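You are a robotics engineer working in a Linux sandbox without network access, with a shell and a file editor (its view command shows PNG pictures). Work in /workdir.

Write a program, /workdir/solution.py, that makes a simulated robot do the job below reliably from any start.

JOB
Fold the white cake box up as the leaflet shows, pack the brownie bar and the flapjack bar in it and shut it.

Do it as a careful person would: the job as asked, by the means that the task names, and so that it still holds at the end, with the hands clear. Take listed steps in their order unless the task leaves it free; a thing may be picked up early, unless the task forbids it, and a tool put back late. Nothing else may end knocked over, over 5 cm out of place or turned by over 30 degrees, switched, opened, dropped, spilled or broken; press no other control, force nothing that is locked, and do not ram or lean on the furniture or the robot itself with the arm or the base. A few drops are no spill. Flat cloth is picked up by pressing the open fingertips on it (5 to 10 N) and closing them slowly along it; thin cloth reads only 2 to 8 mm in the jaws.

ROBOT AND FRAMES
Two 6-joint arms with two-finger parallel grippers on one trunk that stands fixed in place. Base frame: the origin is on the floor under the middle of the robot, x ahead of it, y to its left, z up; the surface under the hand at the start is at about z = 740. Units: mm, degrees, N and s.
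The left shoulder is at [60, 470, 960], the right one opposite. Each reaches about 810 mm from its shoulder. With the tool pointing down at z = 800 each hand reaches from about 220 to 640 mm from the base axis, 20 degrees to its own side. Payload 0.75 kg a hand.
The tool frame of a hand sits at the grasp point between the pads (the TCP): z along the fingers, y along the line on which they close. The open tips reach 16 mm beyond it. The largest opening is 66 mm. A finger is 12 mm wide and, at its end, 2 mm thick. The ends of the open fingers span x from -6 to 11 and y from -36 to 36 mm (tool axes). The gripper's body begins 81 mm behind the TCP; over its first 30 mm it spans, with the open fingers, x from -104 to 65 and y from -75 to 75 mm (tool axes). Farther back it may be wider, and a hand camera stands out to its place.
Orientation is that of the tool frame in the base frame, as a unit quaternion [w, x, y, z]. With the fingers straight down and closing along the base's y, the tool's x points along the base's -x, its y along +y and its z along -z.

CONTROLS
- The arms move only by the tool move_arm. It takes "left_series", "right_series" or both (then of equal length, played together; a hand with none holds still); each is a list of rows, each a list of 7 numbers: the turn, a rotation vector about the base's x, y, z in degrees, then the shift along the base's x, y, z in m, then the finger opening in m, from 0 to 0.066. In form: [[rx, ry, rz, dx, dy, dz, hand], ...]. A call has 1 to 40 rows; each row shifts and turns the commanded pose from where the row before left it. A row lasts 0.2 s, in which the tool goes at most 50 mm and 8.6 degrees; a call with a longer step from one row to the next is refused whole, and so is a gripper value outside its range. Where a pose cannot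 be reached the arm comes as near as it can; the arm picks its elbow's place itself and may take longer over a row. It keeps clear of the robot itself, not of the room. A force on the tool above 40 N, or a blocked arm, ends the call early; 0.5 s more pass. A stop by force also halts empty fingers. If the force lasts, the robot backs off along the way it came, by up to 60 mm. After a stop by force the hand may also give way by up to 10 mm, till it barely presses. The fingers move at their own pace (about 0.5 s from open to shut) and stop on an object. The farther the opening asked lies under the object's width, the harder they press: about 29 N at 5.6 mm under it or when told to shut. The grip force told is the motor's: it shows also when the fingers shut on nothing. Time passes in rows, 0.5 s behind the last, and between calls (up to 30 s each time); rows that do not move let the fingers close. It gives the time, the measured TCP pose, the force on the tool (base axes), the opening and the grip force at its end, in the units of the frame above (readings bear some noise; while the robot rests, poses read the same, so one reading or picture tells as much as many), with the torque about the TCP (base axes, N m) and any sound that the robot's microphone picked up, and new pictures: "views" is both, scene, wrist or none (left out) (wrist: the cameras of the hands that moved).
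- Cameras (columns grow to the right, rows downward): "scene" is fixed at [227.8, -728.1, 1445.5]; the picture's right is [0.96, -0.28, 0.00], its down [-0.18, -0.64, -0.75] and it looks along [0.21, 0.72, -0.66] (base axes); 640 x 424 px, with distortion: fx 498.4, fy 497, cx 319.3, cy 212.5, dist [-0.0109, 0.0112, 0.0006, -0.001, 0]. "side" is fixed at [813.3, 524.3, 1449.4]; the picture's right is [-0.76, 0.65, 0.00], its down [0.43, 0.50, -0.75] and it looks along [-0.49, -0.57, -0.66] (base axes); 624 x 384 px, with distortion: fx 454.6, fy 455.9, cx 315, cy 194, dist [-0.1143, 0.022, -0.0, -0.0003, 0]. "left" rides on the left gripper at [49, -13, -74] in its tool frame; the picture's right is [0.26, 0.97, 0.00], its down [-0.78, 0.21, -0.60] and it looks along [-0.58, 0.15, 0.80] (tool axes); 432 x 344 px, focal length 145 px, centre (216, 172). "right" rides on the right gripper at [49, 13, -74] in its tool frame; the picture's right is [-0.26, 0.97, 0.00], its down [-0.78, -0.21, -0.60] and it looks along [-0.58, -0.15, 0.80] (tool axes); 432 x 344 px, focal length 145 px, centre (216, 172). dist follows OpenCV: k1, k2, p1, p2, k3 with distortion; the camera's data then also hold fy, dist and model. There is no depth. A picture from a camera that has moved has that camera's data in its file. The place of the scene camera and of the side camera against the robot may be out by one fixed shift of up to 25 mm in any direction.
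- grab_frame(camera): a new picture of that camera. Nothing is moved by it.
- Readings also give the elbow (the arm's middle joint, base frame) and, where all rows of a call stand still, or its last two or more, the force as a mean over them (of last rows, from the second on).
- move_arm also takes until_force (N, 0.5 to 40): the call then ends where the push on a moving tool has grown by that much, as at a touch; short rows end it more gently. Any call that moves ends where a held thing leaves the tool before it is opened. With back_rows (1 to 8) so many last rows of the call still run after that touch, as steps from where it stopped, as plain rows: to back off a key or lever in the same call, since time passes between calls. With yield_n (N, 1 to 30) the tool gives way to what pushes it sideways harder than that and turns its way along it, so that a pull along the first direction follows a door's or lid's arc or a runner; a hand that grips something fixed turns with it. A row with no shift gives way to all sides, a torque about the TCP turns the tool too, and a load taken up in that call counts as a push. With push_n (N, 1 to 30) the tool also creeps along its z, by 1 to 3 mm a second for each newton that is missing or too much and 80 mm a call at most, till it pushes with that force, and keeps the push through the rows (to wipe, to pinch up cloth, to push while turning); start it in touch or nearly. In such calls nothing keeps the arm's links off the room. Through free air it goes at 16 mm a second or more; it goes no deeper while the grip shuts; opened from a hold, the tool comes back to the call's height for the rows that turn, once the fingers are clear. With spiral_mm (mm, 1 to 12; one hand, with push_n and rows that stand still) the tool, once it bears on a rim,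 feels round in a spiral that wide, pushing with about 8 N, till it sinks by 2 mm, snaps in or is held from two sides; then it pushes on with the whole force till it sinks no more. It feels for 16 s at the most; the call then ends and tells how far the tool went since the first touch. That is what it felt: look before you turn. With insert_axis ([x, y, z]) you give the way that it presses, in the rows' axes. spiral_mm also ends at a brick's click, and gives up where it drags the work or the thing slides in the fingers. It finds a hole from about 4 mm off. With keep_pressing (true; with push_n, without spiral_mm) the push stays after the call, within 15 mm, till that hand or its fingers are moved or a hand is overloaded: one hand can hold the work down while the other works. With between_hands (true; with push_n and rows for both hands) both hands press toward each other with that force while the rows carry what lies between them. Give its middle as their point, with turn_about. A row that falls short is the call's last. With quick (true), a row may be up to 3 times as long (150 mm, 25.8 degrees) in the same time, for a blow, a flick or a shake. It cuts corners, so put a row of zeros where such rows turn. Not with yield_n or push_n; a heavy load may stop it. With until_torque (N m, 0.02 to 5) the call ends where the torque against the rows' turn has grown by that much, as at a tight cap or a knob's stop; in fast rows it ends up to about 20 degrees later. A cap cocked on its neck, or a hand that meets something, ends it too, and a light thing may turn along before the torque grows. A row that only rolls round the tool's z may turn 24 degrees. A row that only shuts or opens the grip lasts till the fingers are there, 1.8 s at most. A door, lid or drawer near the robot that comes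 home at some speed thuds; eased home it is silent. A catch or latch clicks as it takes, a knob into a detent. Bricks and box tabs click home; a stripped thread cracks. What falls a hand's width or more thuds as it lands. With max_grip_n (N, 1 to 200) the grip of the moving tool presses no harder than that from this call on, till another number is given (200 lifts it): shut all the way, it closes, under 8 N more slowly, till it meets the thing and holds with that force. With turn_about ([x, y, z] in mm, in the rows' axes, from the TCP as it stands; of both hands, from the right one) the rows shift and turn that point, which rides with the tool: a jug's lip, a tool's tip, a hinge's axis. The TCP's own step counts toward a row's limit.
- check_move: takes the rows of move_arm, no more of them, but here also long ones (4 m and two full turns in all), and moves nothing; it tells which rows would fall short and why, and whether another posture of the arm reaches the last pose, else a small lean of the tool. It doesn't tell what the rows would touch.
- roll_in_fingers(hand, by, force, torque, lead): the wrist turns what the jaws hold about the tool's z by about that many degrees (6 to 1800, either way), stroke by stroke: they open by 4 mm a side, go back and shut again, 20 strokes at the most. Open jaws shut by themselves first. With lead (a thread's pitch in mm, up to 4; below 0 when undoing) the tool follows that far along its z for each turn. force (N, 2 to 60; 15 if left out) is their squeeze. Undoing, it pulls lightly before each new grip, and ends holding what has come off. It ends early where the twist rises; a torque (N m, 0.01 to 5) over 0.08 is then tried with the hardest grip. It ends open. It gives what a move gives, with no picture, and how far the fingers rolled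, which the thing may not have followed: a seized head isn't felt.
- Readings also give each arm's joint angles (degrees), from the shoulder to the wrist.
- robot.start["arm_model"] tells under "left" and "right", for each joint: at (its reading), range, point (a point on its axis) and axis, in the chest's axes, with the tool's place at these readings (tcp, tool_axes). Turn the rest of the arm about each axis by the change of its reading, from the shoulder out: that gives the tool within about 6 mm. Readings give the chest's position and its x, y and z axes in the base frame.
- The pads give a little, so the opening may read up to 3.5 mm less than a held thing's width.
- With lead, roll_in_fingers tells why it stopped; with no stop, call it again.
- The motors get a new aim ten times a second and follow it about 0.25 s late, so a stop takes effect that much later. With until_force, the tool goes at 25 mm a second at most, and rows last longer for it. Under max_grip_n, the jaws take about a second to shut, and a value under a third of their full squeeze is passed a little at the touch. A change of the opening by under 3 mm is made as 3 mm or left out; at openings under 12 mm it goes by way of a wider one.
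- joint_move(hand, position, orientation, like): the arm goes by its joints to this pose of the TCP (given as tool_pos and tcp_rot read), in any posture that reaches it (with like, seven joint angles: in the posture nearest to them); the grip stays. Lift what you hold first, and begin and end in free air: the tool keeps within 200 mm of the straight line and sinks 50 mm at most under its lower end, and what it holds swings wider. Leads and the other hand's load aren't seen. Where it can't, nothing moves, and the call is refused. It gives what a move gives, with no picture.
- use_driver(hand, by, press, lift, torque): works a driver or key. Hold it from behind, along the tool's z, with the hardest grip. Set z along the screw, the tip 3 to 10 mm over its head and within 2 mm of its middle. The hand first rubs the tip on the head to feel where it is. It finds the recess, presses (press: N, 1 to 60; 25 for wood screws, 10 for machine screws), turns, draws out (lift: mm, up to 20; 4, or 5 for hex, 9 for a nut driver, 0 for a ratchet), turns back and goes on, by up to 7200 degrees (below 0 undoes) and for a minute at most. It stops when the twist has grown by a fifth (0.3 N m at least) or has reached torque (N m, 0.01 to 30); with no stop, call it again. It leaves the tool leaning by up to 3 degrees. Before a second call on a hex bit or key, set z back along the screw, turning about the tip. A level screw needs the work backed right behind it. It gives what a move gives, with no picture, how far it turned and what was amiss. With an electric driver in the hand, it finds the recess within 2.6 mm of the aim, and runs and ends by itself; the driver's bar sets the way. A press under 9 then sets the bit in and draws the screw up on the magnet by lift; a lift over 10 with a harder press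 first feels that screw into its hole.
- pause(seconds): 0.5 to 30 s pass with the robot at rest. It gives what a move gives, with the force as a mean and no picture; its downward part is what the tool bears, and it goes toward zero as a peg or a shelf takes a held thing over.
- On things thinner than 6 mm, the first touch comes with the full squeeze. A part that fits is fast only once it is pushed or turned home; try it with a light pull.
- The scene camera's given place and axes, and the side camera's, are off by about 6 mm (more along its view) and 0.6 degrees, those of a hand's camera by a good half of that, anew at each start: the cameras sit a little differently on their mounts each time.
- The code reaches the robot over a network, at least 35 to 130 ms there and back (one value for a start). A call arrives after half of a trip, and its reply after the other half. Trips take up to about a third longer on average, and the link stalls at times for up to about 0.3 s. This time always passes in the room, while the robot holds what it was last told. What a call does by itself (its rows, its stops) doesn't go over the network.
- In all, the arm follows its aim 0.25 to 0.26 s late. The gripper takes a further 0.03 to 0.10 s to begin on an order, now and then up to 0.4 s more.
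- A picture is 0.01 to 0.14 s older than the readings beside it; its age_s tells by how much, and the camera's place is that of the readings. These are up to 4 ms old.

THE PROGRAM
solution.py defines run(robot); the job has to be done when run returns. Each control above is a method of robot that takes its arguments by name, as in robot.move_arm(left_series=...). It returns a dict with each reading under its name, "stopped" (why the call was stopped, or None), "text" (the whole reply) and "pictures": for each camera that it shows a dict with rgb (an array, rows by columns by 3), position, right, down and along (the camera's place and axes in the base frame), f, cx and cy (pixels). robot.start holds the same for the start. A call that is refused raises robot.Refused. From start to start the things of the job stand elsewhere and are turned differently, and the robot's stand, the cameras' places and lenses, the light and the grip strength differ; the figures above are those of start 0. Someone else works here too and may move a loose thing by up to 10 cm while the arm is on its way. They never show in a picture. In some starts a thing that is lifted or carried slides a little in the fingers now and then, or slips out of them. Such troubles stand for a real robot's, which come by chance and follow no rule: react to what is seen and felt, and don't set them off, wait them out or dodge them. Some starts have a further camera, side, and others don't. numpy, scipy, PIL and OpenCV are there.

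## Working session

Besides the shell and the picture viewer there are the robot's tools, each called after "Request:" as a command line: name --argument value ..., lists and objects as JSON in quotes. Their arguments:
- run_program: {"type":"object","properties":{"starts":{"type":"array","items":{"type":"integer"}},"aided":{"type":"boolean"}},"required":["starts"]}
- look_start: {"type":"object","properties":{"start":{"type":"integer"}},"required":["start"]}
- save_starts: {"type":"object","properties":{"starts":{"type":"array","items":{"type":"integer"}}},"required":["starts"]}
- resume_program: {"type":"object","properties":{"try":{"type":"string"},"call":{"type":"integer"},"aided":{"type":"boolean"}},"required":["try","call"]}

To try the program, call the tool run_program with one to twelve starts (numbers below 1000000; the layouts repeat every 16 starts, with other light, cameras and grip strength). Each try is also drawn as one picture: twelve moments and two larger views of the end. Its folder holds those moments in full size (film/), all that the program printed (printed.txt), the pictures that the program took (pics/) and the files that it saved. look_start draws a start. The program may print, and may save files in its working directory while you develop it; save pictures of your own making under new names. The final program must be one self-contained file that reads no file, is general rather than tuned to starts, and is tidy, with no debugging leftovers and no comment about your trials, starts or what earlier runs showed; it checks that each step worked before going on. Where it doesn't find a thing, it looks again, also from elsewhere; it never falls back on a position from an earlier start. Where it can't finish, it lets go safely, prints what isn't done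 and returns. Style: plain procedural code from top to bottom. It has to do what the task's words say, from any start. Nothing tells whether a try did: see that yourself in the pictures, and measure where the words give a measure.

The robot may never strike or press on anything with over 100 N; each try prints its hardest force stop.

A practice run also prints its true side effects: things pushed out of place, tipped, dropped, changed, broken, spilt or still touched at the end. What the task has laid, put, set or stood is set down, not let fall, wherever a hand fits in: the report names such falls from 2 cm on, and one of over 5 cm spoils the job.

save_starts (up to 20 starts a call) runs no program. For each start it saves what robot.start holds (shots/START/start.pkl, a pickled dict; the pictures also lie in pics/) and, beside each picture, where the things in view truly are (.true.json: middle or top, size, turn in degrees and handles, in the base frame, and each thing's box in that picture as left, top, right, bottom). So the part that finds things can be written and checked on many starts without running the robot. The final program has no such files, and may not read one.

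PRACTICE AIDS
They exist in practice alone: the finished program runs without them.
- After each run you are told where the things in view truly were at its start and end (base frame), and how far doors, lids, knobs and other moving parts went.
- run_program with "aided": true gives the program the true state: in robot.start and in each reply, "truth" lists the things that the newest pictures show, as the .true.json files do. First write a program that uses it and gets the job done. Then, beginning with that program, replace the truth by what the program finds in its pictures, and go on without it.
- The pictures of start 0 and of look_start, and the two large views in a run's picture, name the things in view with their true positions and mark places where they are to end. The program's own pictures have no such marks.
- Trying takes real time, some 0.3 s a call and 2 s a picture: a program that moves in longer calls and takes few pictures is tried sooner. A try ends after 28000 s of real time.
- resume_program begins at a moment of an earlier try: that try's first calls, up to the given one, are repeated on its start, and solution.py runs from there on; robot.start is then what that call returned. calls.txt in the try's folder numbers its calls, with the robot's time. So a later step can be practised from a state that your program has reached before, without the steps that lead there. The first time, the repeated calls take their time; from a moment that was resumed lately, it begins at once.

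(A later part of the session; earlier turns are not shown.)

```bash
cd /workdir; ls; wc -l src/*; cat b2.sh; cat src/4fold.py
```

```text
CAL.pkl
__pycache__
b.sh
b2.sh
ba.py
cal.py
calfix.py
core.py
cov.py
d.sh
d1.py
d2.py
d2o.py
d3.py
d4.py
d5.py
d6.py
d7.py
dev.py
dev2.py
dr.py
dry.py
endview.py
exp
exp.py
exp_ear.py
exp_lift.py
exp_lift2.py
exp_lift3.py
exp_lift4.py
exp_lift5.py
exp_lift6.py
final_149.py
final_151.py
final_164.py
fit0.py
fits.pkl
geo.py
half.npy
job1.py
job2.py
job2_old.py
job3.py
job3_old.py
job3_pre.py
job4.py
job5.py
kin.py
lay.py
lay2.py
leaf.py
lg.py
lg2.py
lib0.py
look1.py
mk.sh
mont.py
off.py
out.sh
pickposes.py
pics
plot.py
poses.pkl
rect.py
runs
s2.sh
seq.py
shots
show.sh
solution.py
src
src_068
src_076
src_087
src_101
src_118
src_125
src_142
src_149
src_151
src_164
st.py
start0
sum.sh
t1.py
t10.py
t11.py
t12.py
t13.py
t14.py
t15.py
t16.py
t17.py
t18.py
t19.py
t2.py
t20.py
t21.py
t22.py
t23.py
t24.py
t25.py
t26.py
t27.py
t28.py
t29.py
t3.py
t30.py
t31.py
t32.py
t33.py
t34.py
t35.py
t36.py
t5.py
t6.py
t7.py
t8.py
t9.py
tips.py
tipsdev.py
tl.py
tl2.py
tl3.py
top.py
trk.py
trk2.py
trk3.py
trk4.py
v
vis.py
vis_old.py
  355 src/1core.py
  373 src/2vis.py
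  303 src/3bars.py
  498 src/4fold.py
   62 src/5run.py
 1591 total
#!/bin/bash
# b2.sh [exp]: build the final program, or the program with the harness and an experiment
cd /workdir; cat src/*.py > solution.py
if [ -n "$1" ]; then n=$(wc -l < solution.py); { echo "HARNESS = $n; HARNESS_END = $((n + 1 + $(wc -l < dev2.py)))"; cat dev2.py; echo "$1"; } >> solution.py; fi
python3 -m py_compile solution.py; python3 -m pyflakes solution.py 2>/dev/null | head


# ---------------------------------------------------------------- flaps

# For each flap: the point of its crease at which it is lifted, and its length from there.
FLAPS = {("side", -1): ((-81.5, -55), 53.5), ("side", 1): ((81.5, -55), 53.5), "inner": ((0, 146.3), 52.5),
         ("wing", -1): ((-77.1, -245), 45.3), ("wing", 1): ((77.1, -245), 45.3), "flap": ((0, -303), 44.9)}


def hold(hand, along, lean=0.65):
    """Keep the card down with the shut fingertips, at this place on its middle line."""
    if state[hand]["push"].any() and np.linalg.norm(tip_of(hand) - to_base(state["box"], (0, along, 0))) < 20:
        return
    z, y = ((0.1, -lean, -1), -ALONG_X) if hand == "left" else ((0, lean, -1), ALONG_X)
    let_go(hand)
    travel(hand, at((0, along, 16), z, y))
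    locate_box()
    move(**{hand: at((0, along, 16), z, y)})
    settle(hand, within=2, tries=1)
    move(**{hand: at((0, along, 2), z, y)}, step=4, free=False)
    press_down(hand)


def lift_flap(name):
    """Pin the card beside a crease with one fingertip, take the flat flap's edge on the other pad, and tip the hand.

    The hand lands with its weight on the outer tip, which slides along the table to the edge as the tilt is eased."""
    (hinge, length), outward, shift = FLAPS[name], PANELS[name][1], np.zeros(3)
    hand, pin, angle = ("left", 4.5, 33.5) if name == "inner" else ("right", min(12.0, 61 - length), 36.5)
    y, wide = ALONG_Y if outward[1] else -ALONG_X, length + pin + 5
    tilt = state["tilts"].get(name, 2.35 + 0.1 * pin + 0.15 * outward[0])
    # The joints' friction adds to the press at a near flap and takes from it at a far one.
    light, firm = 18 + 4 * outward[0], 25 + 5 * outward[0]

    def fingers(tipped, height, opening, press=0.0, width=None):
        z = DOWN + np.tan(np.radians(tipped)) * outward
        p, R, _ = at([*hinge, height] - pin * outward, z, y, width or opening, -np.sign(outward @ y))
        return p + shift, R, opening, press * DOWN

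    def pinch(tipped, press, opening=length - 8):
        return fingers(tipped, 2, opening, press, length + pin * np.cos(np.radians(tipped)))

    def inner_tip():
        return from_base(state["box"], tip_of(hand)) @ outward - state[hand]["width"] / 2

    if hand == "right":
        rest("left")
    travel(hand, fingers(-tilt, 25, wide), 70)
    locate_box()
    move(**{hand: fingers(-tilt, 14, wide)})
    for _ in range(4):
        settle(hand)
        move(**{hand: [fingers(-tilt, 2, wide), fingers(-tilt, 2, wide, light)]}, step=4, free=False)
        off = (miss_of(hand) + shift) * [1, 1, 0]
        if abs(off @ place_of(state["box"])[1] @ outward) < 2:
            break
        shift -= 0.8 * off
        move(**{hand: [fingers(-tilt, 3, wide), fingers(-tilt, 14, wide)]}, step=4, free=False)
    else:
        return False
    landed = inner_tip()
    move(**{hand: [pinch(a - tilt, light) for a in (0, 0, *np.linspace(0, 1.6, 14))]}, free=False, max_grip_n=6)
    skidded = inner_tip() - landed > pin / 2 + 2
    tipping = [pinch(a, light) for a in (-1, 0, 1, 2.5)] + [pinch(a, firm) for a in np.linspace(4, angle, 10)]
    squeeze = move(**{hand: tipping}, free=False, max_grip_n=9)[hand + "_grip_force"]
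    with contextlib.suppress(Slipped):
        bear(hand, 8)
    easing = [pinch(angle, 8, state[hand]["width"] + 3), fingers(angle, 3, wide - 4, 4), fingers(angle, 10, wide)]
    move(**{hand: easing}, step=8, free=False, max_grip_n=200)
    move(**{hand: fingers(angle / 2, 70, 66)}, step=15)
    state["folds"][name] = 17 if squeeze > 3 else 5
    if squeeze > 3 or locate_box(name) > 10:
        return True
    state["tilts"][name] = np.clip(tilt + (-0.5 if skidded else 0.4), 1.5, 5.0)
    return False


def pad_by(hinge, outward, y, opening=66, tilt=5.0):
    """Waypoints for the pad of an open hand beside a flap: by distance outward from its hinge, height and push."""
    def pad(distance, height, push=(0, 0)):
        z = DOWN - np.tan(np.radians(tilt)) * outward
        pose = at([*hinge, height] + distance * outward, z, y, opening, np.sign(outward @ y))
        return *pose, place_of(state["box"])[1] @ (push[0] * outward - push[1] * DOWN)

    return pad


def fold_over(pad, length, angle, push):
    """Catch the lifted edge of a flap on the right pad, lead it over to an angle and let the crease set there.

    A stiff crease holds the finger back, so its tip keeps well under the edge till the flap is upright."""
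    def over(a, force):
        c, s = np.cos(np.radians(a)), np.sin(np.radians(a))
        height = (1.5 + (length - 9) * s - 1.5 * c) * np.interp(a, (70, 105), (0.8, 1))
        return pad((length - 9) * c + 1.5 * s, height, (-force * s, force * min(c, 0)))

    travel("right", pad(length + 8, 14), 75)
    move(right=[pad(length + 8, 1), pad(length - 2, 1)], step=8, free=False)
    arc = [over(a, min(push, 4 + state["attempt"])) for a in (10, 25, 45, 70, 90, 105, 125, 140) if a < angle - 8]
    move(right=arc + [over(angle - 8, push)], step=5, free=False)
    dwell(2)
    move(right=over(angle, push), step=2, free=False)
    dwell()
    move(right=[over(angle - 20, 0), over(angle - 55, 0), pad(35, length + 15)], step=10)


def fold_flap(name):
    """Bend a side or a lid wing so far that it springs back to square; a wing must not lean out, or it meets the rim.

    The lid's flap is bent less: its spring against the front wall is what keeps the lid shut."""
    (hinge, length), outward = FLAPS[name], PANELS[name][1]
    enough = 55 if name == "flap" else 92 - state["attempt"] / 2 if name[0] == "wing" else 80
    angle = locate_box(name)
    if angle < enough:
        if angle < 12 and state["attempt"] and not lift_flap(name):
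            return False
        if name == "flap":
            hold("left", -185, 0.55)
            fold_over(pad_by(hinge, outward, ALONG_Y, 25, 35), length, 115, 3)
        elif name[0] == "wing":
            bend = state["bends"].get(name, 153 - 4 * outward[0])
            state["bends"][name] = min(bend + (angle > 65) * min(96 - angle, 10), 168)
            hold("left", -185, 0.55)
            fold_over(pad_by((hinge[0], -268), outward, ALONG_X), length, state["bends"][name], 7)
        else:
            hold("left", 35)
            fold_over(pad_by(hinge, outward, ALONG_X), length, 158, 7)
            state["folds"].update({("ear", name[1], end): -32 for end in (-1, 1)})
        angle = locate_box(name)
    return angle >= enough


# ---------------------------------------------------------------- ears

def fold_ear(side, end):
    """Sweep an ear round with the inner finger, well past square, while the outer finger backs the side wall.

    The finger sinks while the ear points outward and rises once it points in.  That keeps the side wall from leaning in,
    which would dig the ear's corner into the crease that it has to cross."""
    def fingers(inner, outer, along, height, lean=0.8):
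        z = (-0.012 * max(0, inner - 105) * (side < 0), -lean * end, -1)
        return at((side * (inner + outer) / 2, end * (83.2 + along), height), z, -end * ALONG_X, outer - inner)

    def sweep(a, outer=0, lean=0.8):
        across, along = 45 * np.sin(np.radians(a)), 45 * np.cos(np.radians(a))
        inner = 82.7 - across + 1.5 * np.sign(along)
        height = np.interp(a, (-10, 10, 30, 88, 105, 157), (12, 13, 21, 18.5, 16.5, 14.5))
        return fingers(inner, max(inner, outer), along + np.interp(a, (-10, 30), (10, 7)), height, lean)

    hand, name, wide = "left" if end > 0 else "right", ("ear", side, end), 135 if side > 0 else 130
    hold(*(("right", -25) if end > 0 else ("left", 100)))
    travel(hand, fingers(wide, wide, 95, 45), 90)
    locate_box()
    move(**{hand: [fingers(wide, wide, 72, 24), fingers(wide, wide, 44 - 2 * side, 24)]}, step=10)
    to_square = [sweep(-10), sweep(10), sweep(30, 70), sweep(50, 92), sweep(70, 99), sweep(88, 99, 0.55)]
    beyond = [sweep(a, outer, 0.3) for a, outer in ((105, 96), (120, 88), (135, 85), (149 if end > 0 else 157, 85))]
    move(**{hand: to_square}, step=8, free=False)
    brush(hand, beyond, step=6)
    dwell()
    move(**{hand: [fingers(inner, 85, -30, 15, 0.3) for inner in (47, 38, 29, 20, 17, 17)]}, free=False)
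    reply = move(**{hand: [fingers(22, 88, -33, 25, 0.3), fingers(24, 90, -30, 75, 0.3)]}, step=15, views="wrist")
    state["folds"][name] = read_ear(views_in(reply)[0], name)
    return state["folds"][name] >= 80 - 2 * state["attempt"]


# ---------------------------------------------------------------- the front wall

ROLLING_X = 40      # the left hand rolls the wall off its middle, which leaves the right hand room on its top


def jaws(lower, upper, x=0, press=0):
    """Waypoint of the left hand with its two fingertips at these (Y, Z) of the box frame."""
    across = np.subtract(lower, upper)
    pose = at((x, *np.add(lower, upper) / 2), (0, across[1], -across[0]), (0, *across), np.linalg.norm(across))
    return *pose, press * DOWN


def raise_front():
    """Get a finger under the inner wall's lifted edge and lead the front wall up against the ears."""
    if locate_box("front") < 20:
        hold("right", -25)
        if state["attempt"] and not lift_flap("inner"):
            return False
        pad = pad_by((0, 86.7), ALONG_Y, ALONG_Y, 52, 45)
        travel("left", pad(125, 35), 70)
        move(left=pad(122, 6), step=10, free=False)
        move(left=[pad(103, 4), pad(99, 14)], step=6, free=False)
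        arc = ((93, 25), (90, 40), (88, 55), (88, 70), (88, 85), (88, 95))
        move(left=[pad(r * np.cos(np.radians(a)), r * np.sin(np.radians(a))) for r, a in arc], step=10, free=False)
        dwell(3)
        move(left=[pad(40, 85), pad(90, 90), pad(125, 90)], step=15)
        locate_box("front")
    return state["folds"]["front"] >= 20


def astride(y, height, tilt=0, opening=0):
    """Waypoint of the left fingers on both sides of the rolled wall."""
    return at((ROLLING_X, y, height), (0, np.tan(np.radians(tilt)), -1), ALONG_Y, opening)


def pinch_wall():
    """Squeeze the inner wall flat against the front wall."""
    for _ in range(6):
        grip("left", 0)
        move(left=astride(82, 15, -2), degrees=2, free=False)
        if state["left"]["width"] < 11:
            break
        grip("left", 45)
        move(left=astride(81, 14, 10, 45), free=False)
    if not 5 < state["left"]["width"] < 11:
        raise Failed("the inner wall doesn't lie against the front wall")


def stroke_down(y):
    """Pinch the wall high up and let the pads slide down it, which drags its tabs into their slots."""
    grip("left", 16, 3)
    move(left=astride(y, 28, 0, 16), step=8, free=False)
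    grip("left", 0)
    grip("left", 0, 14)
    move(left=[(*astride(y, 13), 18 * DOWN), (*astride(y, 8), 21 * DOWN)], step=2, free=False)
    bear("left", 6)
    grip("left", 0, 3)


def seat_tabs():
    """Press on the top of the rolled wall with the right hand till its tabs click, and let the creases set so."""
    def rim(x, y, height, press=0.0):
        z = (0.8, 0.35, -1)
        return *at((x, y, height), z, np.cross(ALONG_Y, z)), press * DOWN

    bear("left", 6)
    let_go("right")
    wall, aside = from_base(state["box"], tip_of("left"))[1], rim(-120, -10, 110)
    travel("right", aside)
    move(right=rim(-62, wall - 3, 70), step=15)
    settle("right", within=1.5)
    move(right=[rim(-62, wall - 3, 57), rim(-62, wall - 3, 55, 20)], step=4, free=False)
    press_down("right", 34)
    grip("left", 0, 3)
    for _ in range(3):
        if state["clicks"] < 2:
            stroke_down(wall)
    grip("left", 25)
    move(left=raised(state["left"]["goal"], 80), step=15)
    dwell()
    let_go("right")
    move(right=aside, step=15)


def roll_front():
    """Stand the front wall up with one finger, roll its top and the inner wall over the ears with the other, and lock it."""
    def rising(angle, opening):
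        angle, tilt = np.radians([angle, 48])
        upper = np.array([86.7 + 94 * np.cos(angle), 1.5 + 94 * np.sin(angle)])
        return jaws(upper + opening * np.array([np.cos(tilt), -np.sin(tilt)]), upper, ROLLING_X)

    if state["attempt"] and locate_box("front", "top", "inner") < 70:
        state["clicks"] = 0
    hold("right", -25)
    if state["attempt"] and state["folds"]["top"] + state["folds"]["inner"] > 58:
        # The wall leans out with its top already hooked over, so the lower finger keeps low and close to it.
        travel("left", jaws((160, 32), (133, 90), ROLLING_X), 80)
        path = [(108, 32, 83, 90), (87, 40, 64, 92), (86, 40, 55, 72), (86, 36, 49, 56), (87, 29, 47, 37)]
    else:
        travel("left", jaws((205.1, 69.9), (205, 70), ROLLING_X), 70)
        move(left=jaws((185.1, 54.9), (185, 55), ROLLING_X), step=15)
        move(left=[rising(35, 0.1), rising(55, 15), rising(70, 35), rising(85, 55)], step=10, free=False)
        path = [(110, 55, 68, 95), (98, 46, 52, 85), (95, 38, 42, 70), (94, 32, 39, 53), (94, 26, 44, 34)]
    for tips in path + [(92, 24, 50, 29), (91, 22, 56, 25), (91, 19, 63, 21), (90, 16, 70, 17)]:
        brush("left", [jaws(tips[:2], tips[2:], ROLLING_X)], step=6, degrees=4)
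    brush("left", [(*astride(y, 14), 5 * DOWN) for y in (80, 82)], step=6, degrees=5, max_grip_n=4)
    state["folds"].update(front=90, top=90, inner=90)
    pinch_wall()
    seat_tabs()
    rest(*HANDS)
    rolled = locate_box("front", "top", "inner") > 78 and state["folds"]["top"] + state["folds"]["inner"] > 130
    return rolled and (state["clicks"] >= 2 or state["attempt"] >= 4)


# ---------------------------------------------------------------- sliding the half-folded box

def on_front(height, opening=0.0, tipped=0.0):
    """Waypoint of the left fingers astride the front wall, with the box tipped over its front edge."""
    R = turn([-np.radians(tipped), 0, 0])
    return at([0, 88.2, 0] + R @ [0, -4.8, height], R @ DOWN, ALONG_Y, opening)


def take_front(height, force):
    """Grip the rolled front wall with the left hand."""
    travel("left", on_front(75, 40), 90)
    locate_box()
    move(left=on_front(75, 40))
    settle("left", within=2)
    move(left=on_front(height, 40), step=10)
    if not 5 < grip("left", 0, force) < 13:
        raise Failed("the front wall isn't between the fingers")


def shift_box(place):
    """Take the box by its rolled front wall and slide it to a place."""
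    take_front(30, 15)
    state["box"] = place.copy()
    move(left=on_front(30), step=10, degrees=3)
    settle("left", within=2)
    grip("left", 40)
    move(left=on_front(90, 40), step=15)


def draw_box(place):
    """Slide the box to a place with a hand that holds it down."""
    hand, along = ("right", -25) if "front" in state["folds"] else ("left", 100)
    hold(hand, along)
    shift, (p, R) = np.array([*(place - state["box"])[:2], 0]), state[hand]["goal"]
    shift, force = shift + 6 * unit(shift), 8 * unit(shift) + 20 * DOWN     # the card trails the command
    move(**{hand: [(p, R, None, force), (p + shift, R, None, force), (p + shift, R, None, 20 * DOWN)]}, step=10, free=False)
    state["box"] = state["box"] + [*(tip_of(hand) - p - R @ TIP)[:2], 0]


def place_box(slack):
    """Bring the box to the place for the present part of the work, unless it lies there or its lid is already over."""
    place, degrees = state[state["part"]], 4 + slack / 2 if state["part"] == "lid" else 90
    if not lies_at(place, 14 + slack, degrees):
        rest(*HANDS)
        if state["part"] != "lid":
            draw_box(place)
        elif "back" not in state["folds"] or locate_box("back", "lid") < 60:
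            shift_box(place)
        rest(*HANDS)
        locate_box()
    return lies_at(place, 14 + slack, degrees)


def move_on(part):
    """Go over to the next part of the work, with the bars out of its way."""
    clear_bars()
    state["part"] = part
    return place_box(2 * state["attempt"])


# ---------------------------------------------------------------- the back wall and the lid

FROM_BEHIND = (0, 1, -1)    # the right fingers' direction when they work on the lid's outside


def on_panel(name, point, **folds):
    """Where a point of the flat blank lies in the box frame with some creases at other angles."""
    origin, axes = folded(BASE, {**state["folds"], **folds})[name]
    return origin + axes @ point - [0, 0, TABLE]


def lay_lid():
    """Push a lid that has stayed up flat again, and let its creases set so."""
    rest(*HANDS)
    slope = locate_box("back", "lid") + state["folds"]["lid"]
    if slope > 15:
        hold("left", 0)
        arc = [at(on_panel("lid", (0, -285, 3), back=angle, lid=0), (0, 0.2, -1), ALONG_X)
               for angle in np.linspace(slope + 20, 0, 8)]
        travel("right", arc[0], 220)
        move(right=arc, step=15, free=False)
        press_down("right", 15)
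        dwell()
        rest(*HANDS)
        slope = locate_box("back", "lid") + state["folds"]["lid"]
    return slope <= 15


def raise_back():
    """Lead the back wall up to square by the lid's flap, then lay the lid out again for its wings to be folded.

    The back ears are nudged in first: the wall would wedge under one that stood out."""
    def fingers(back, lid, opening, finger):
        point = on_panel("flap", (0, -325, 1.5 + 2.5 * finger), back=back, lid=lid)
        return at(np.maximum(point, [0, -400, 1 + 0.7 * opening * (finger > 0)]), FROM_BEHIND, ALONG_Y, opening, finger)

    def below(y, height):
        return at((0, y, height), FROM_BEHIND, ALONG_Y, 40, -1)

    if state["attempt"] and not (lay_lid() and (locate_box("flap") >= 10 or lift_flap("flap"))):
        return False
    hold("left", 0)
    nudges = [at((x, y, 28), FROM_BEHIND, ALONG_Y) for x in (-48, 48) for y in (-112, -62, -112)]
    travel("right", nudges[0], 90)
    move(right=nudges, step=10, free=False)
    travel("right", below(-360, 25), 75)
    move(right=[below(-358, 5), below(-336, 3)], step=8, free=False)
    for back in (4, 10, 20, 30, 40, 50, 60, 70, 80, 90):
        move(right=fingers(back, min(20 + state["attempt"], 0.7 * back), 40, -1), step=12, free=False)
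    read_creases(look(), ("back", "lid"))
    risen = state["folds"]["back"] > 70
    way_down = [fingers(70, 12, 40, -1), fingers(55, 8, 40, -1)] + [fingers(a, 0, 40, 1) for a in (45, 35, 25, 15)]
    move(right=way_down, step=25, free=False)
    move(right=[fingers(8, 0, 16, 1), fingers(0, 0, 16, 1)], step=10, free=False)
    state["folds"].update(back=1, lid=0)
    dwell()
    hold("left", -185, 0.55)
    move(right=[below(-330, 2), below(-365, 4), below(-375, 50)], step=15, free=False)
    return risen


def behind_lid(back, lid, along=70.0):
    """Waypoint of the shut right fingertips on the outside of the lid."""
    return at(on_panel("lid", (0, -139.7 - along, -2), back=back, lid=lid), FROM_BEHIND, -ALONG_X)


def stand_lid():
    """Tip the box forward to get a finger under its lid, and set the back wall's crease so that the lid stays up."""
    rest(*HANDS)
    if locate_box("back", "lid") < 28:
        travel("right", at((0, -345, 15), FROM_BEHIND, -ALONG_X), 100)
        settle("right", within=2)
        take_front(25, 20)
        move(left=[on_front(25, 0, a) for a in (5, 10, 15, 20)], degrees=3, free=False)
        move(right=at((0, -275, 8), FROM_BEHIND, -ALONG_X), step=12, free=False)
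        move(left=[on_front(25, 0, a) for a in (15, 10, 5, 0)], degrees=3, free=False)
        for arc in ((15, 25, 35, 45), (55, 65, 75, 85, 92)):
            move(right=[behind_lid(a, min(20, 0.5 * a), 135) for a in arc], step=15, free=False)
        dwell()
        move(right=[behind_lid(a, 8, 135) for a in (75, 60, 45, 30, 20)], step=20, free=False)
        grip("left", 40)
        move(left=on_front(90, 40), right=drawn_back("right"), step=15)
        rest(*HANDS)
        locate_box("back", "lid")
    return state["folds"]["back"] >= 28


def lies_in_box(pose):
    return np.abs(from_base(state["box"], to_base(pose, BAR_OUTLINE))[:, :2]).max() < 88


def pack(name, along):
    """Lay a bar across the box's floor at this place."""
    views = views_in(rest(*HANDS, views="both"))
    locate_box()
    pose = find_bar(name, views)
    if not lies_in_box(pose):
        spot = np.array([*to_base(state["box"], (0, along, 0))[:2], state["box"][2] + 90])
        carry_bar(name, pose, [spot], CARD, 72)
    score, pose = search_bar(overlook(state["box"]), name, state["box"], CARD)
    return score > 0.4 and lies_in_box(pose)


def lead_lid():
    """With the left fingers on the rim, push the back wall up and the lid over till its flap nears the front wall."""
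    def rim(y, height, press=0.0):
        return *at((0, y, height), (0.1, -1, -1), -ALONG_X), press * DOWN

    travel("left", rim(84, 70), 110)
    locate_box()
    move(left=rim(84, 70))
    settle("left", within=2)
    move(left=[rim(84, 58), rim(84, 56, 12)], step=4, free=False)
    travel("right", behind_lid(20, 0, 120), 120)
    move(right=behind_lid(20, 0))
    settle("right", within=2)
    move(right=[behind_lid(a, min(20, 0.3 * a)) for a in (35, 45, 55, 65, 75, 85, 91)], step=20, free=False)
    for arc in ((30, 36), (42, 48), (55, 62)):
        move(right=[behind_lid(91, a) for a in arc], step=8, free=False)
    move(left=[rim(84, 58), rim(90, 62), rim(150, 90), rim(150, 150)], step=12, free=False)


def tuck_flap():
    """With the right fingers behind the box, pinch the flap in over the lid's corner and press the lid home."""
    def corner(lid, flap, gap=0.0):
        return jaws(on_panel("flap", (0, -334, -gap), back=89, lid=lid, flap=flap)[1:],
                    on_panel("lid", (0, -278, -gap), back=89, lid=lid)[1:])

    def behind(y, height):
        return at((0, y, height), FROM_BEHIND, -ALONG_X)

    p, R, opening, _ = corner(69, 70, 8)
    move(left=swing("left", (p - 25 * R[:, 2], R, opening)), right=behind_lid(91, 65), step=20)
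    settle("left", within=1.5)
    move(left=corner(69, 70), step=5, free=False)
    move(right=[behind_lid(91, 55), behind(-104, 72), behind(-102, 36), behind(-91, 36)], step=10, free=False)
    for lid, flap in ((69, 82), (69, 93), (69, 104), (69, 116), (73, 116), (77, 116)):
        move(left=corner(lid, flap), step=3, degrees=3, free=False)
    down = [jaws((82, 62), (46, 84)), jaws((83, 61), (48, 72)), jaws((82.5, 59), (50, 59))]
    move(left=down, step=3, degrees=3, free=False)
    move(left=jaws((82.5, 55), (50, 55), press=12), step=3, free=False)
    dwell()
    move(left=[jaws((82.5, 58), (50, 58)), jaws((82.5, 100), (50, 100))], right=[behind(-105, 40), behind(-130, 80)],
         step=8, free=False)


def is_shut():
    rest(*HANDS)
    return locate_box("back", "lid") + state["folds"]["lid"] > 172


def shut():
    if not is_shut():
        lead_lid()
        tuck_flap()
        state["folds"].update(back=88, lid=92, flap=87)
        dwell(5)
        return is_shut()
    return True
```

```bash
cd /workdir; cat src/5run.py; cat dev2.py
```

```text
# ---------------------------------------------------------------- the job

ATTEMPTS = 12
# Each part of the job with its steps; a step looks first, acts, and returns whether it has worked.
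JOB = [("finding the flat box", [(calibrate, SURVEY[::2]), (choose_places,)]),
       ("sliding it to where both hands reach it", [(bring_blank,), (calibrate, SURVEY), (move_on, "sides")]),
       ("raising its sides", [(step, ("side", side)) for step in (lift_flap, fold_flap) for side in (-1, 1)]),
       ("folding its ears in", [(fold_ear, 1, -1), (fold_ear, -1, -1), (move_on, "front"),
                                (fold_ear, 1, 1), (fold_ear, -1, 1)]),
       ("raising its front wall", [(lift_flap, "inner"), (lift_flap, "inner"), (raise_front,)]),
       ("locking its inner wall", [(roll_front,)]),
       ("raising its back wall", [(move_on, "lid"), (lift_flap, ("wing", -1)), (lift_flap, ("wing", 1)),
                                  (lift_flap, "flap"), (raise_back,)]),
       ("folding the lid's wings and flap", [(fold_flap, ("wing", -1)), (fold_flap, ("wing", 1)), (fold_flap, "flap"),
                                             (stand_lid,)]),
       ("packing the brownie bar", [(pack, "brownie", 22)]),
       ("packing the flapjack bar", [(pack, "flapjack", -40)]),
       ("shutting the box", [(shut,)])]


def back_off():
    """Let go of whatever the fingers touch, and take both hands out of the way; one that holds the card down goes last."""
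    for _ in range(3):
        try:
            for hand in sorted(HANDS, key=lambda hand: state[hand]["push"].any()):
                if tip_of(hand)[2] < TABLE + 200:
                    bear(hand, 0)
                    grip(hand, min(66, state[hand]["width"] + 15) if state[hand]["width"] > 2 else 0)
                    move(**{hand: drawn_back(hand)}, step=12)
                rest(hand)
            return
        except (Failed, state["robot"].Refused) as trouble:
            print("Backing off:", trouble)


def carry_out(step, *arguments):
    """Repeat a step till it has worked; back off whenever it is cut short, and put the box back if it was pushed away."""
    state["firmness"] = 1.0
    for state["attempt"] in range(ATTEMPTS):
        try:
            if state["part"]:
                place_box(max(-6, 12 - 4 * state["attempt"]))
            if step(*arguments):
                return True
        except (Failed, state["robot"].Refused) as trouble:
            print("Cut short in %s:" % step.__name__, trouble)
            back_off()
            if "sides" in state:
                find_box_again()
    return False


def run(robot):
    set_up(robot)
    for index, (_, steps) in enumerate(JOB):
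        if not all(carry_out(*step) for step in steps):
            back_off()
            print("Not done: " + ", ".join(part for part, _ in JOB[index:]) + ".")
            return
    print("The box is folded, packed and shut.")


# ---------------------------------------------------------------- development harness
import pickle, time
np.set_printoptions(precision=1, suppress=True, linewidth=250)
OUT = open('out.txt', 'w'); LOG = []; NCALL = [0]; TRUTH = {}; KEEP = [True]; PEAK = [0, '']; G = globals()
def say(*a):
    OUT.write(' '.join(f'{x:.2f}' if isinstance(x, (float, np.floating)) else str(x) for x in a) + '\n'); OUT.flush()
def truth(r):
    t = r.get('truth', [])
    if isinstance(t, dict): t = t['things']
    return {a['name'].replace('white cake box ', '').replace('white cake ', ''): a for a in t}
SHORT = {'right side': 'RS', 'left side': 'LS', 'right front ear': 'RFE', 'left front ear': 'LFE', 'right back ear': 'RBE', 'left back ear': 'LBE', 'front wall': 'FW', 'wall top': 'WT', 'inner wall': 'IW', 'back wall': 'BW', 'lid': 'LID', 'right lid wing': 'RW', 'left lid wing': 'LW', 'lid flap': 'LF'}
NAME = {'RS': ('side', -1), 'LS': ('side', 1), 'RFE': ('ear', -1, 1), 'LFE': ('ear', 1, 1), 'RBE': ('ear', -1, -1), 'LBE': ('ear', 1, -1), 'FW': 'front', 'WT': 'top', 'IW': 'inner', 'BW': 'back', 'LID': 'lid', 'RW': ('wing', -1), 'LW': ('wing', 1), 'LF': 'flap'}
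BYNAME = {v: k for k, v in NAME.items()}; SHOWN = {}
def true_angles(): return {s: TRUTH[k]['now'] for k, s in SHORT.items() if k in TRUTH}
def changed():
    out = [(s, a) for s, a in true_angles().items() if abs(a - SHOWN.get(s, 0)) > 1.5]; SHOWN.update(out)
    return ' '.join(f'{s}={a:.0f}' for s, a in out)
def dbox():
    b = TRUTH.get('box')
    return f"dbox {np.r_[b['centre'][:2], (b['yaw'] + 360) % 360 - 180] - state.get('box', 0)}{' tilt %s' % b['tilt'] if b.get('tilt') else ''}" if b else ''
def where():
    global HARNESS
    import traceback
    return '>'.join(f'{f.name}:{f.lineno}' for f in traceback.extract_stack() if 'solution' in f.filename and (f.lineno < HARNESS or f.lineno > HARNESS_END) and f.name not in ('run', 'carry_out', 'send', 'move', '<genexpr>', '<module>', 'run'))
class Spy:
    def __init__(s, robot): s.robot = robot; s.start = s.last = s.arm = robot.start; s.Refused = robot.Refused
    def __getattr__(s, n):
        def f(**k):
            r = getattr(s.robot, n)(**k); NCALL[0] += 1
            if 'left_wrist_force' in r:
                s.arm = r
                for h in HANDS:
                    F = np.linalg.norm(r[h + '_wrist_force'])
                    if F > PEAK[0]: PEAK[:] = F, h[0] + ' ' + where()
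            if r.get('pictures'):
                TRUTH.update(truth(r))
                if KEEP[0]: LOG.append((NCALL[0], r, {h: state[h]['q'].copy() for h in HANDS}, state.get('box'), dict(state['folds']), where()))
            if r.get('stopped'): say('  STOP', NCALL[0], where(), r['stopped'][:95], *[np.round(r[h + '_wrist_force']) for h in HANDS])
            if r.get('heard'): say('  HEARD', NCALL[0], r['heard'], where())
            if 'short' in r.get('text', ''): say('  TEXT', NCALL[0], [l[:160] for l in r['text'].split('\n') if 'short' in l])
            s.last = r
            if HOOK[0] and n == 'move_arm': HOOK[0](r)
            return r
        return f
HOOK = [None]
def tell(tag, *hands, pic=False):
    if pic: state['robot'].grab_frame(camera='scene')
    B = place_of(state['box'])[1]; r = state['robot'].arm
    say(f"  #{NCALL[0]} {tag}", *[f"{h[0].upper()} tip={from_base(state['box'], tip_of(h))} miss={B.T @ miss_of(h)} F={(B.T @ r[h + '_wrist_force']).round()} w={state[h]['width']:.0f} g={r[h + '_grip_force']:.1f}" for h in hands], *([dbox(), changed()] if pic else []))
def trace(*names, pic=True, views=None):
    """Log the hands after each move that is made inside these functions."""
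    plain = G['move']
    def move(*a, **k):
        w = where(); on = any(n + ':' in w for n in names) and not any(n + ':' in w for n in ('travel', 'rest', 'settle'))
        if on and views and 'views' not in k: k['views'] = views
        r = plain(*a, **k)
        if on: tell(w.split('>')[-1], *[h for h in HANDS if k.get(h) is not None], pic=pic)
        return r
    G['move'] = move
def wrap(name, after):
    plain = G[name]
    def f(*a, **k):
        r = plain(*a, **k); after(r, *a, **k); return r
    f.__name__ = name; G[name] = f
SHARE = [0]
wrap('cover_of', lambda r, v, poses: SHARE.append(r[1][0] / (r[0][0] + r[1][0] + 0.02)) if len(poses) == 1 else None)
wrap('locate_box', lambda r, *c: say(f'  #{NCALL[0]} located', state['box'], dbox(), f'bare {SHARE[-1]:.3f}', *[f"{BYNAME[n]} {state['folds'][n]:.0f}/{true_angles().get(BYNAME[n], -99):.0f}" for n in c], '|', changed()))
wrap('read_ear', lambda r, v, n: say(f'  #{NCALL[0]} ear {BYNAME[n]} {r}/{true_angles().get(BYNAME[n], -99):.0f}'))
def _bar(r, views, name, *a):
    t = TRUTH.get(name + ' bar'); say(f'  #{NCALL[0]} bar', name, r[0], r[1], 'true', *([t['centre'], t['yaw'] % 180, t.get('tilt')] if t else []))
wrap('search_bar', _bar)
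wrap('plan_carry', lambda r, *a: say('  plan', r))
wrap('grip', lambda r, h, o, *f: say(f'  #{NCALL[0]} grip', where().split('>')[-1], r, state['robot'].arm[h + '_grip_force']) if o == 0 else None)
wrap('search_box', lambda r, *a: say('  SEARCH', state['box'], '->', r))
LIFT = ['']
def _tips(r, *a, **k):
    import sys
    f = sys._getframe(2)
    if f.f_code.co_name == 'lift_flap' and k.get('max_grip_n') in (6, 9):
        v = f.f_locals; LIFT[0] += f"[{v['inner_tip']() - v['landed']:.0f} w{state[v['hand']]['width'] - v['length']:.0f} g{r[v['hand'] + '_grip_force']:.0f}]"
wrap('move', _tips)
def _lift(r, n): say('  LIFT', BYNAME[n], r, LIFT[0], state['tilts'].get(n, '')); LIFT[0] = ''
wrap('lift_flap', _lift)
def print(*a): say('  PRINT', *[str(x)[:110] for x in a])
def save(name): pickle.dump((NCALL[0], {k: v for k, v in state.items() if k != 'robot'}), open(f'cp_{name}.pkl', 'wb'))
def label(step): return step[0].__name__ + ''.join(' ' + BYNAME.get(a, str(a)) for a in step[1:] if not isinstance(a, list))
def go(robot, checkpoint=None, last=99, first=None):
    robot = Spy(robot); start = 0
    if checkpoint:
        NCALL[0], d = pickle.load(open('/workdir/runs/%s/cp_%s.pkl' % checkpoint, 'rb')); state.update({'rolled': False, 'part': None, 'tilts': {}, 'bends': {}, **d}); state['robot'] = robot; [state[h]['range'].__setitem__((2, 0), 0.35) for h in HANDS]; start = checkpoint[1] + 1
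    else: set_up(robot)
    steps = [s for _, part in JOB for s in part]
    try:
        for i, step in list(enumerate(steps))[start if first is None else first:last + 1]:
            def logged(*a, f=G[step[0].__name__]):
                if state['attempt']: say('  RETRY', label(step), state['attempt'])
                return f(*a)
            PEAK[0] = 0; t = time.process_time(); ok = carry_out(logged, *step[1:]); robot.grab_frame(camera='scene'); save(i)
            say('STEP', i, label(step), 'ok' if ok else 'FAILED', f"call {NCALL[0]} t={robot.arm['t']:.0f} cpu={time.process_time() - t:.0f} peak {PEAK[0]:.0f} {PEAK[1]} |", changed(), *([state[p] for p in WORK] if i == 1 else []))
            if not ok: back_off(); break
    finally:
        say('END', ' '.join(f'{s}={a:.0f}' for s, a in true_angles().items()), *[from_base((*TRUTH['box']['centre'][:2], TRUTH['box']['yaw'] + 180), np.array(TRUTH[b + ' bar']['centre'], float)).round() for b in BARS if b + ' bar' in TRUTH])
        save('end'); pickle.dump(LOG, open('log.pkl', 'wb'))
def any_resume(robot, runs, step, last):
    """Find the checkpoint that belongs to this resumed start by its time."""
    t = robot.pause(seconds=0.5)['t'] - 0.7
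    best = min(runs, key=lambda r: abs(t - float([l for l in open(f'/workdir/runs/{r}/out.txt') if l.startswith(f'STEP {step} ')][0].split('t=')[1].split()[0])))
    say('CP', best, t); go(robot, (best, step), last=last)
def snap(tag, *hands):
    r = state['robot']; r.grab_frame(camera='scene'); r.grab_frame(camera='right'); a = true_angles()
    def tips(h):
        p, R = true_pose(state[h], state[h]['q']); w = state[h]['width'] / 2
        return ' '.join(str(from_base(state['box'], p + R @ (TIP + [0, s * w, 0]))[1:].round()) for s in (1, -1))
    say(f"  #{NCALL[0]} {tag} L {tips('left')} w={state['left']['width']:.0f} g={r.arm['left_grip_force']:.0f} F={np.round(r.arm['left_wrist_force'])} R={np.round(r.arm['right_wrist_force'])}", *[f"{k}={a[k]:.0f}" for k in ('FW', 'WT', 'IW')], dbox())
def trace_roll():
    def after(r, *a, **k):
        w = where()
        if 'roll_front' in w and not any(n + ':' in w for n in ('travel', 'rest', 'settle', 'hold')): snap(w.split('>', 1)[-1])
    wrap('move', after); wrap('grip', after)
def trace_send(name='roll_front', keys=('FW', 'WT', 'IW'), skip=('rest', 'settle', 'hold', 'locate_box')):
    plain = G['send']
    def send(series, **k):
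        w = where(); on = any(n + ':' in w for n in name.split()) and not any(n + ':' in w for n in skip)
        if on and 'views' not in k: k['views'] = 'both'
        try: return plain(series, **k)
        finally:
            if on:
                r = state['robot'].arm; a = true_angles(); B = place_of(state['box'])[1]
                p, R = true_pose(state['left'], state['left']['q']); h = state['left']['width'] / 2
                t = [from_base(state['box'], p + R @ (TIP + [0, s * h, 0])).round().astype(int) for s in (1, -1)]
                b = TRUTH['box']; d = np.r_[b['centre'][:2], (b['yaw'] + 360) % 360 - 180] - state['box']
                say(f"#{NCALL[0]} {w.split('>')[-1] if 'seat' not in w and 'pinch' not in w else w.split('>',1)[-1].replace('seat_tabs','st').replace('pinch_wall','pw')} L x{t[0][0]} {t[0][1:]}{t[1][1:]} w{2*h:.1f} g{r['left_grip_force']:.1f} F{np.round(r['left_wrist_force']).astype(int)} R{from_base(state['box'], tip_of('right')).round().astype(int)} F{np.round(r['right_wrist_force']).astype(int)}".replace('  ', ' ').replace('[ ', '['), '/'.join(f'{a[k]:.1f}' for k in keys), 'd', *d.round().astype(int), 'tilt%s' % b['tilt'] if b.get('tilt') else '')
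    G['send'] = send
def peek(robot):
    r = robot.pause(seconds=0.5)
    for k in r:
        if k.startswith(('left', 'right')): say(k, r[k])
    for c in ('scene', 'left', 'right'):
        TRUTH.update(truth(robot.grab_frame(camera=c)))
    say(true_angles()); say(TRUTH['box'])
def split_ears():
    plain = G['move']
    def move(*a, **k):
        import sys
        f = sys._getframe(1)
        while f.f_code.co_name == 'move': f = f.f_back
        if f.f_code.co_name == 'fold_ear':
            v = f.f_locals; way = k[v['hand']]
            if way is v.get('to_square'):
                S, E, W = BYNAME['side', v['side']], BYNAME[v['name']], 'BW' if v['end'] < 0 else 'FW'; out = [f"{true_angles()[S]:.0f}"]
                for part in (way[:2], way[2:3], way[3:]):
                    r = plain(**{**k, v['hand']: part, 'views': 'wrist'}); t = true_angles(); out.append(f"{t[E]:.0f}:{t[S]:.0f}/{t[W]:.1f}")
                say('  EAR', E, *out); return r
        return plain(*a, **k)
    G['move'] = move
def split_folds():
    plain = G['move']
    def move(*a, **k):
        import sys
        f = sys._getframe(1)
        while f.f_code.co_name == 'move': f = f.f_back
        if f.f_code.co_name == 'fold_over' and isinstance(k['right'], list) and len(k['right']) > 4:
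            name = f.f_back.f_locals['name']; L = f.f_locals['length']; out = []
            for part in (k['right'][:2], k['right'][2:3], k['right'][3:4], k['right'][4:]):
                r = plain(**{**k, 'right': part, 'views': 'wrist'}); p, R = true_pose(state['right'], state['right']['q']); h = state['right']['width'] / 2
                low = min((p + R @ (TIP + [0, s * h, 0]))[2] for s in (1, -1)) - TABLE; t = true_angles()[BYNAME[name]]
                out.append(f'{t:.0f}/{1.5 + L * np.sin(np.radians(t)) - low:.0f}')
            say('  FOLD', BYNAME[name], *out); return r
        return plain(*a, **k)
    G['move'] = move
```

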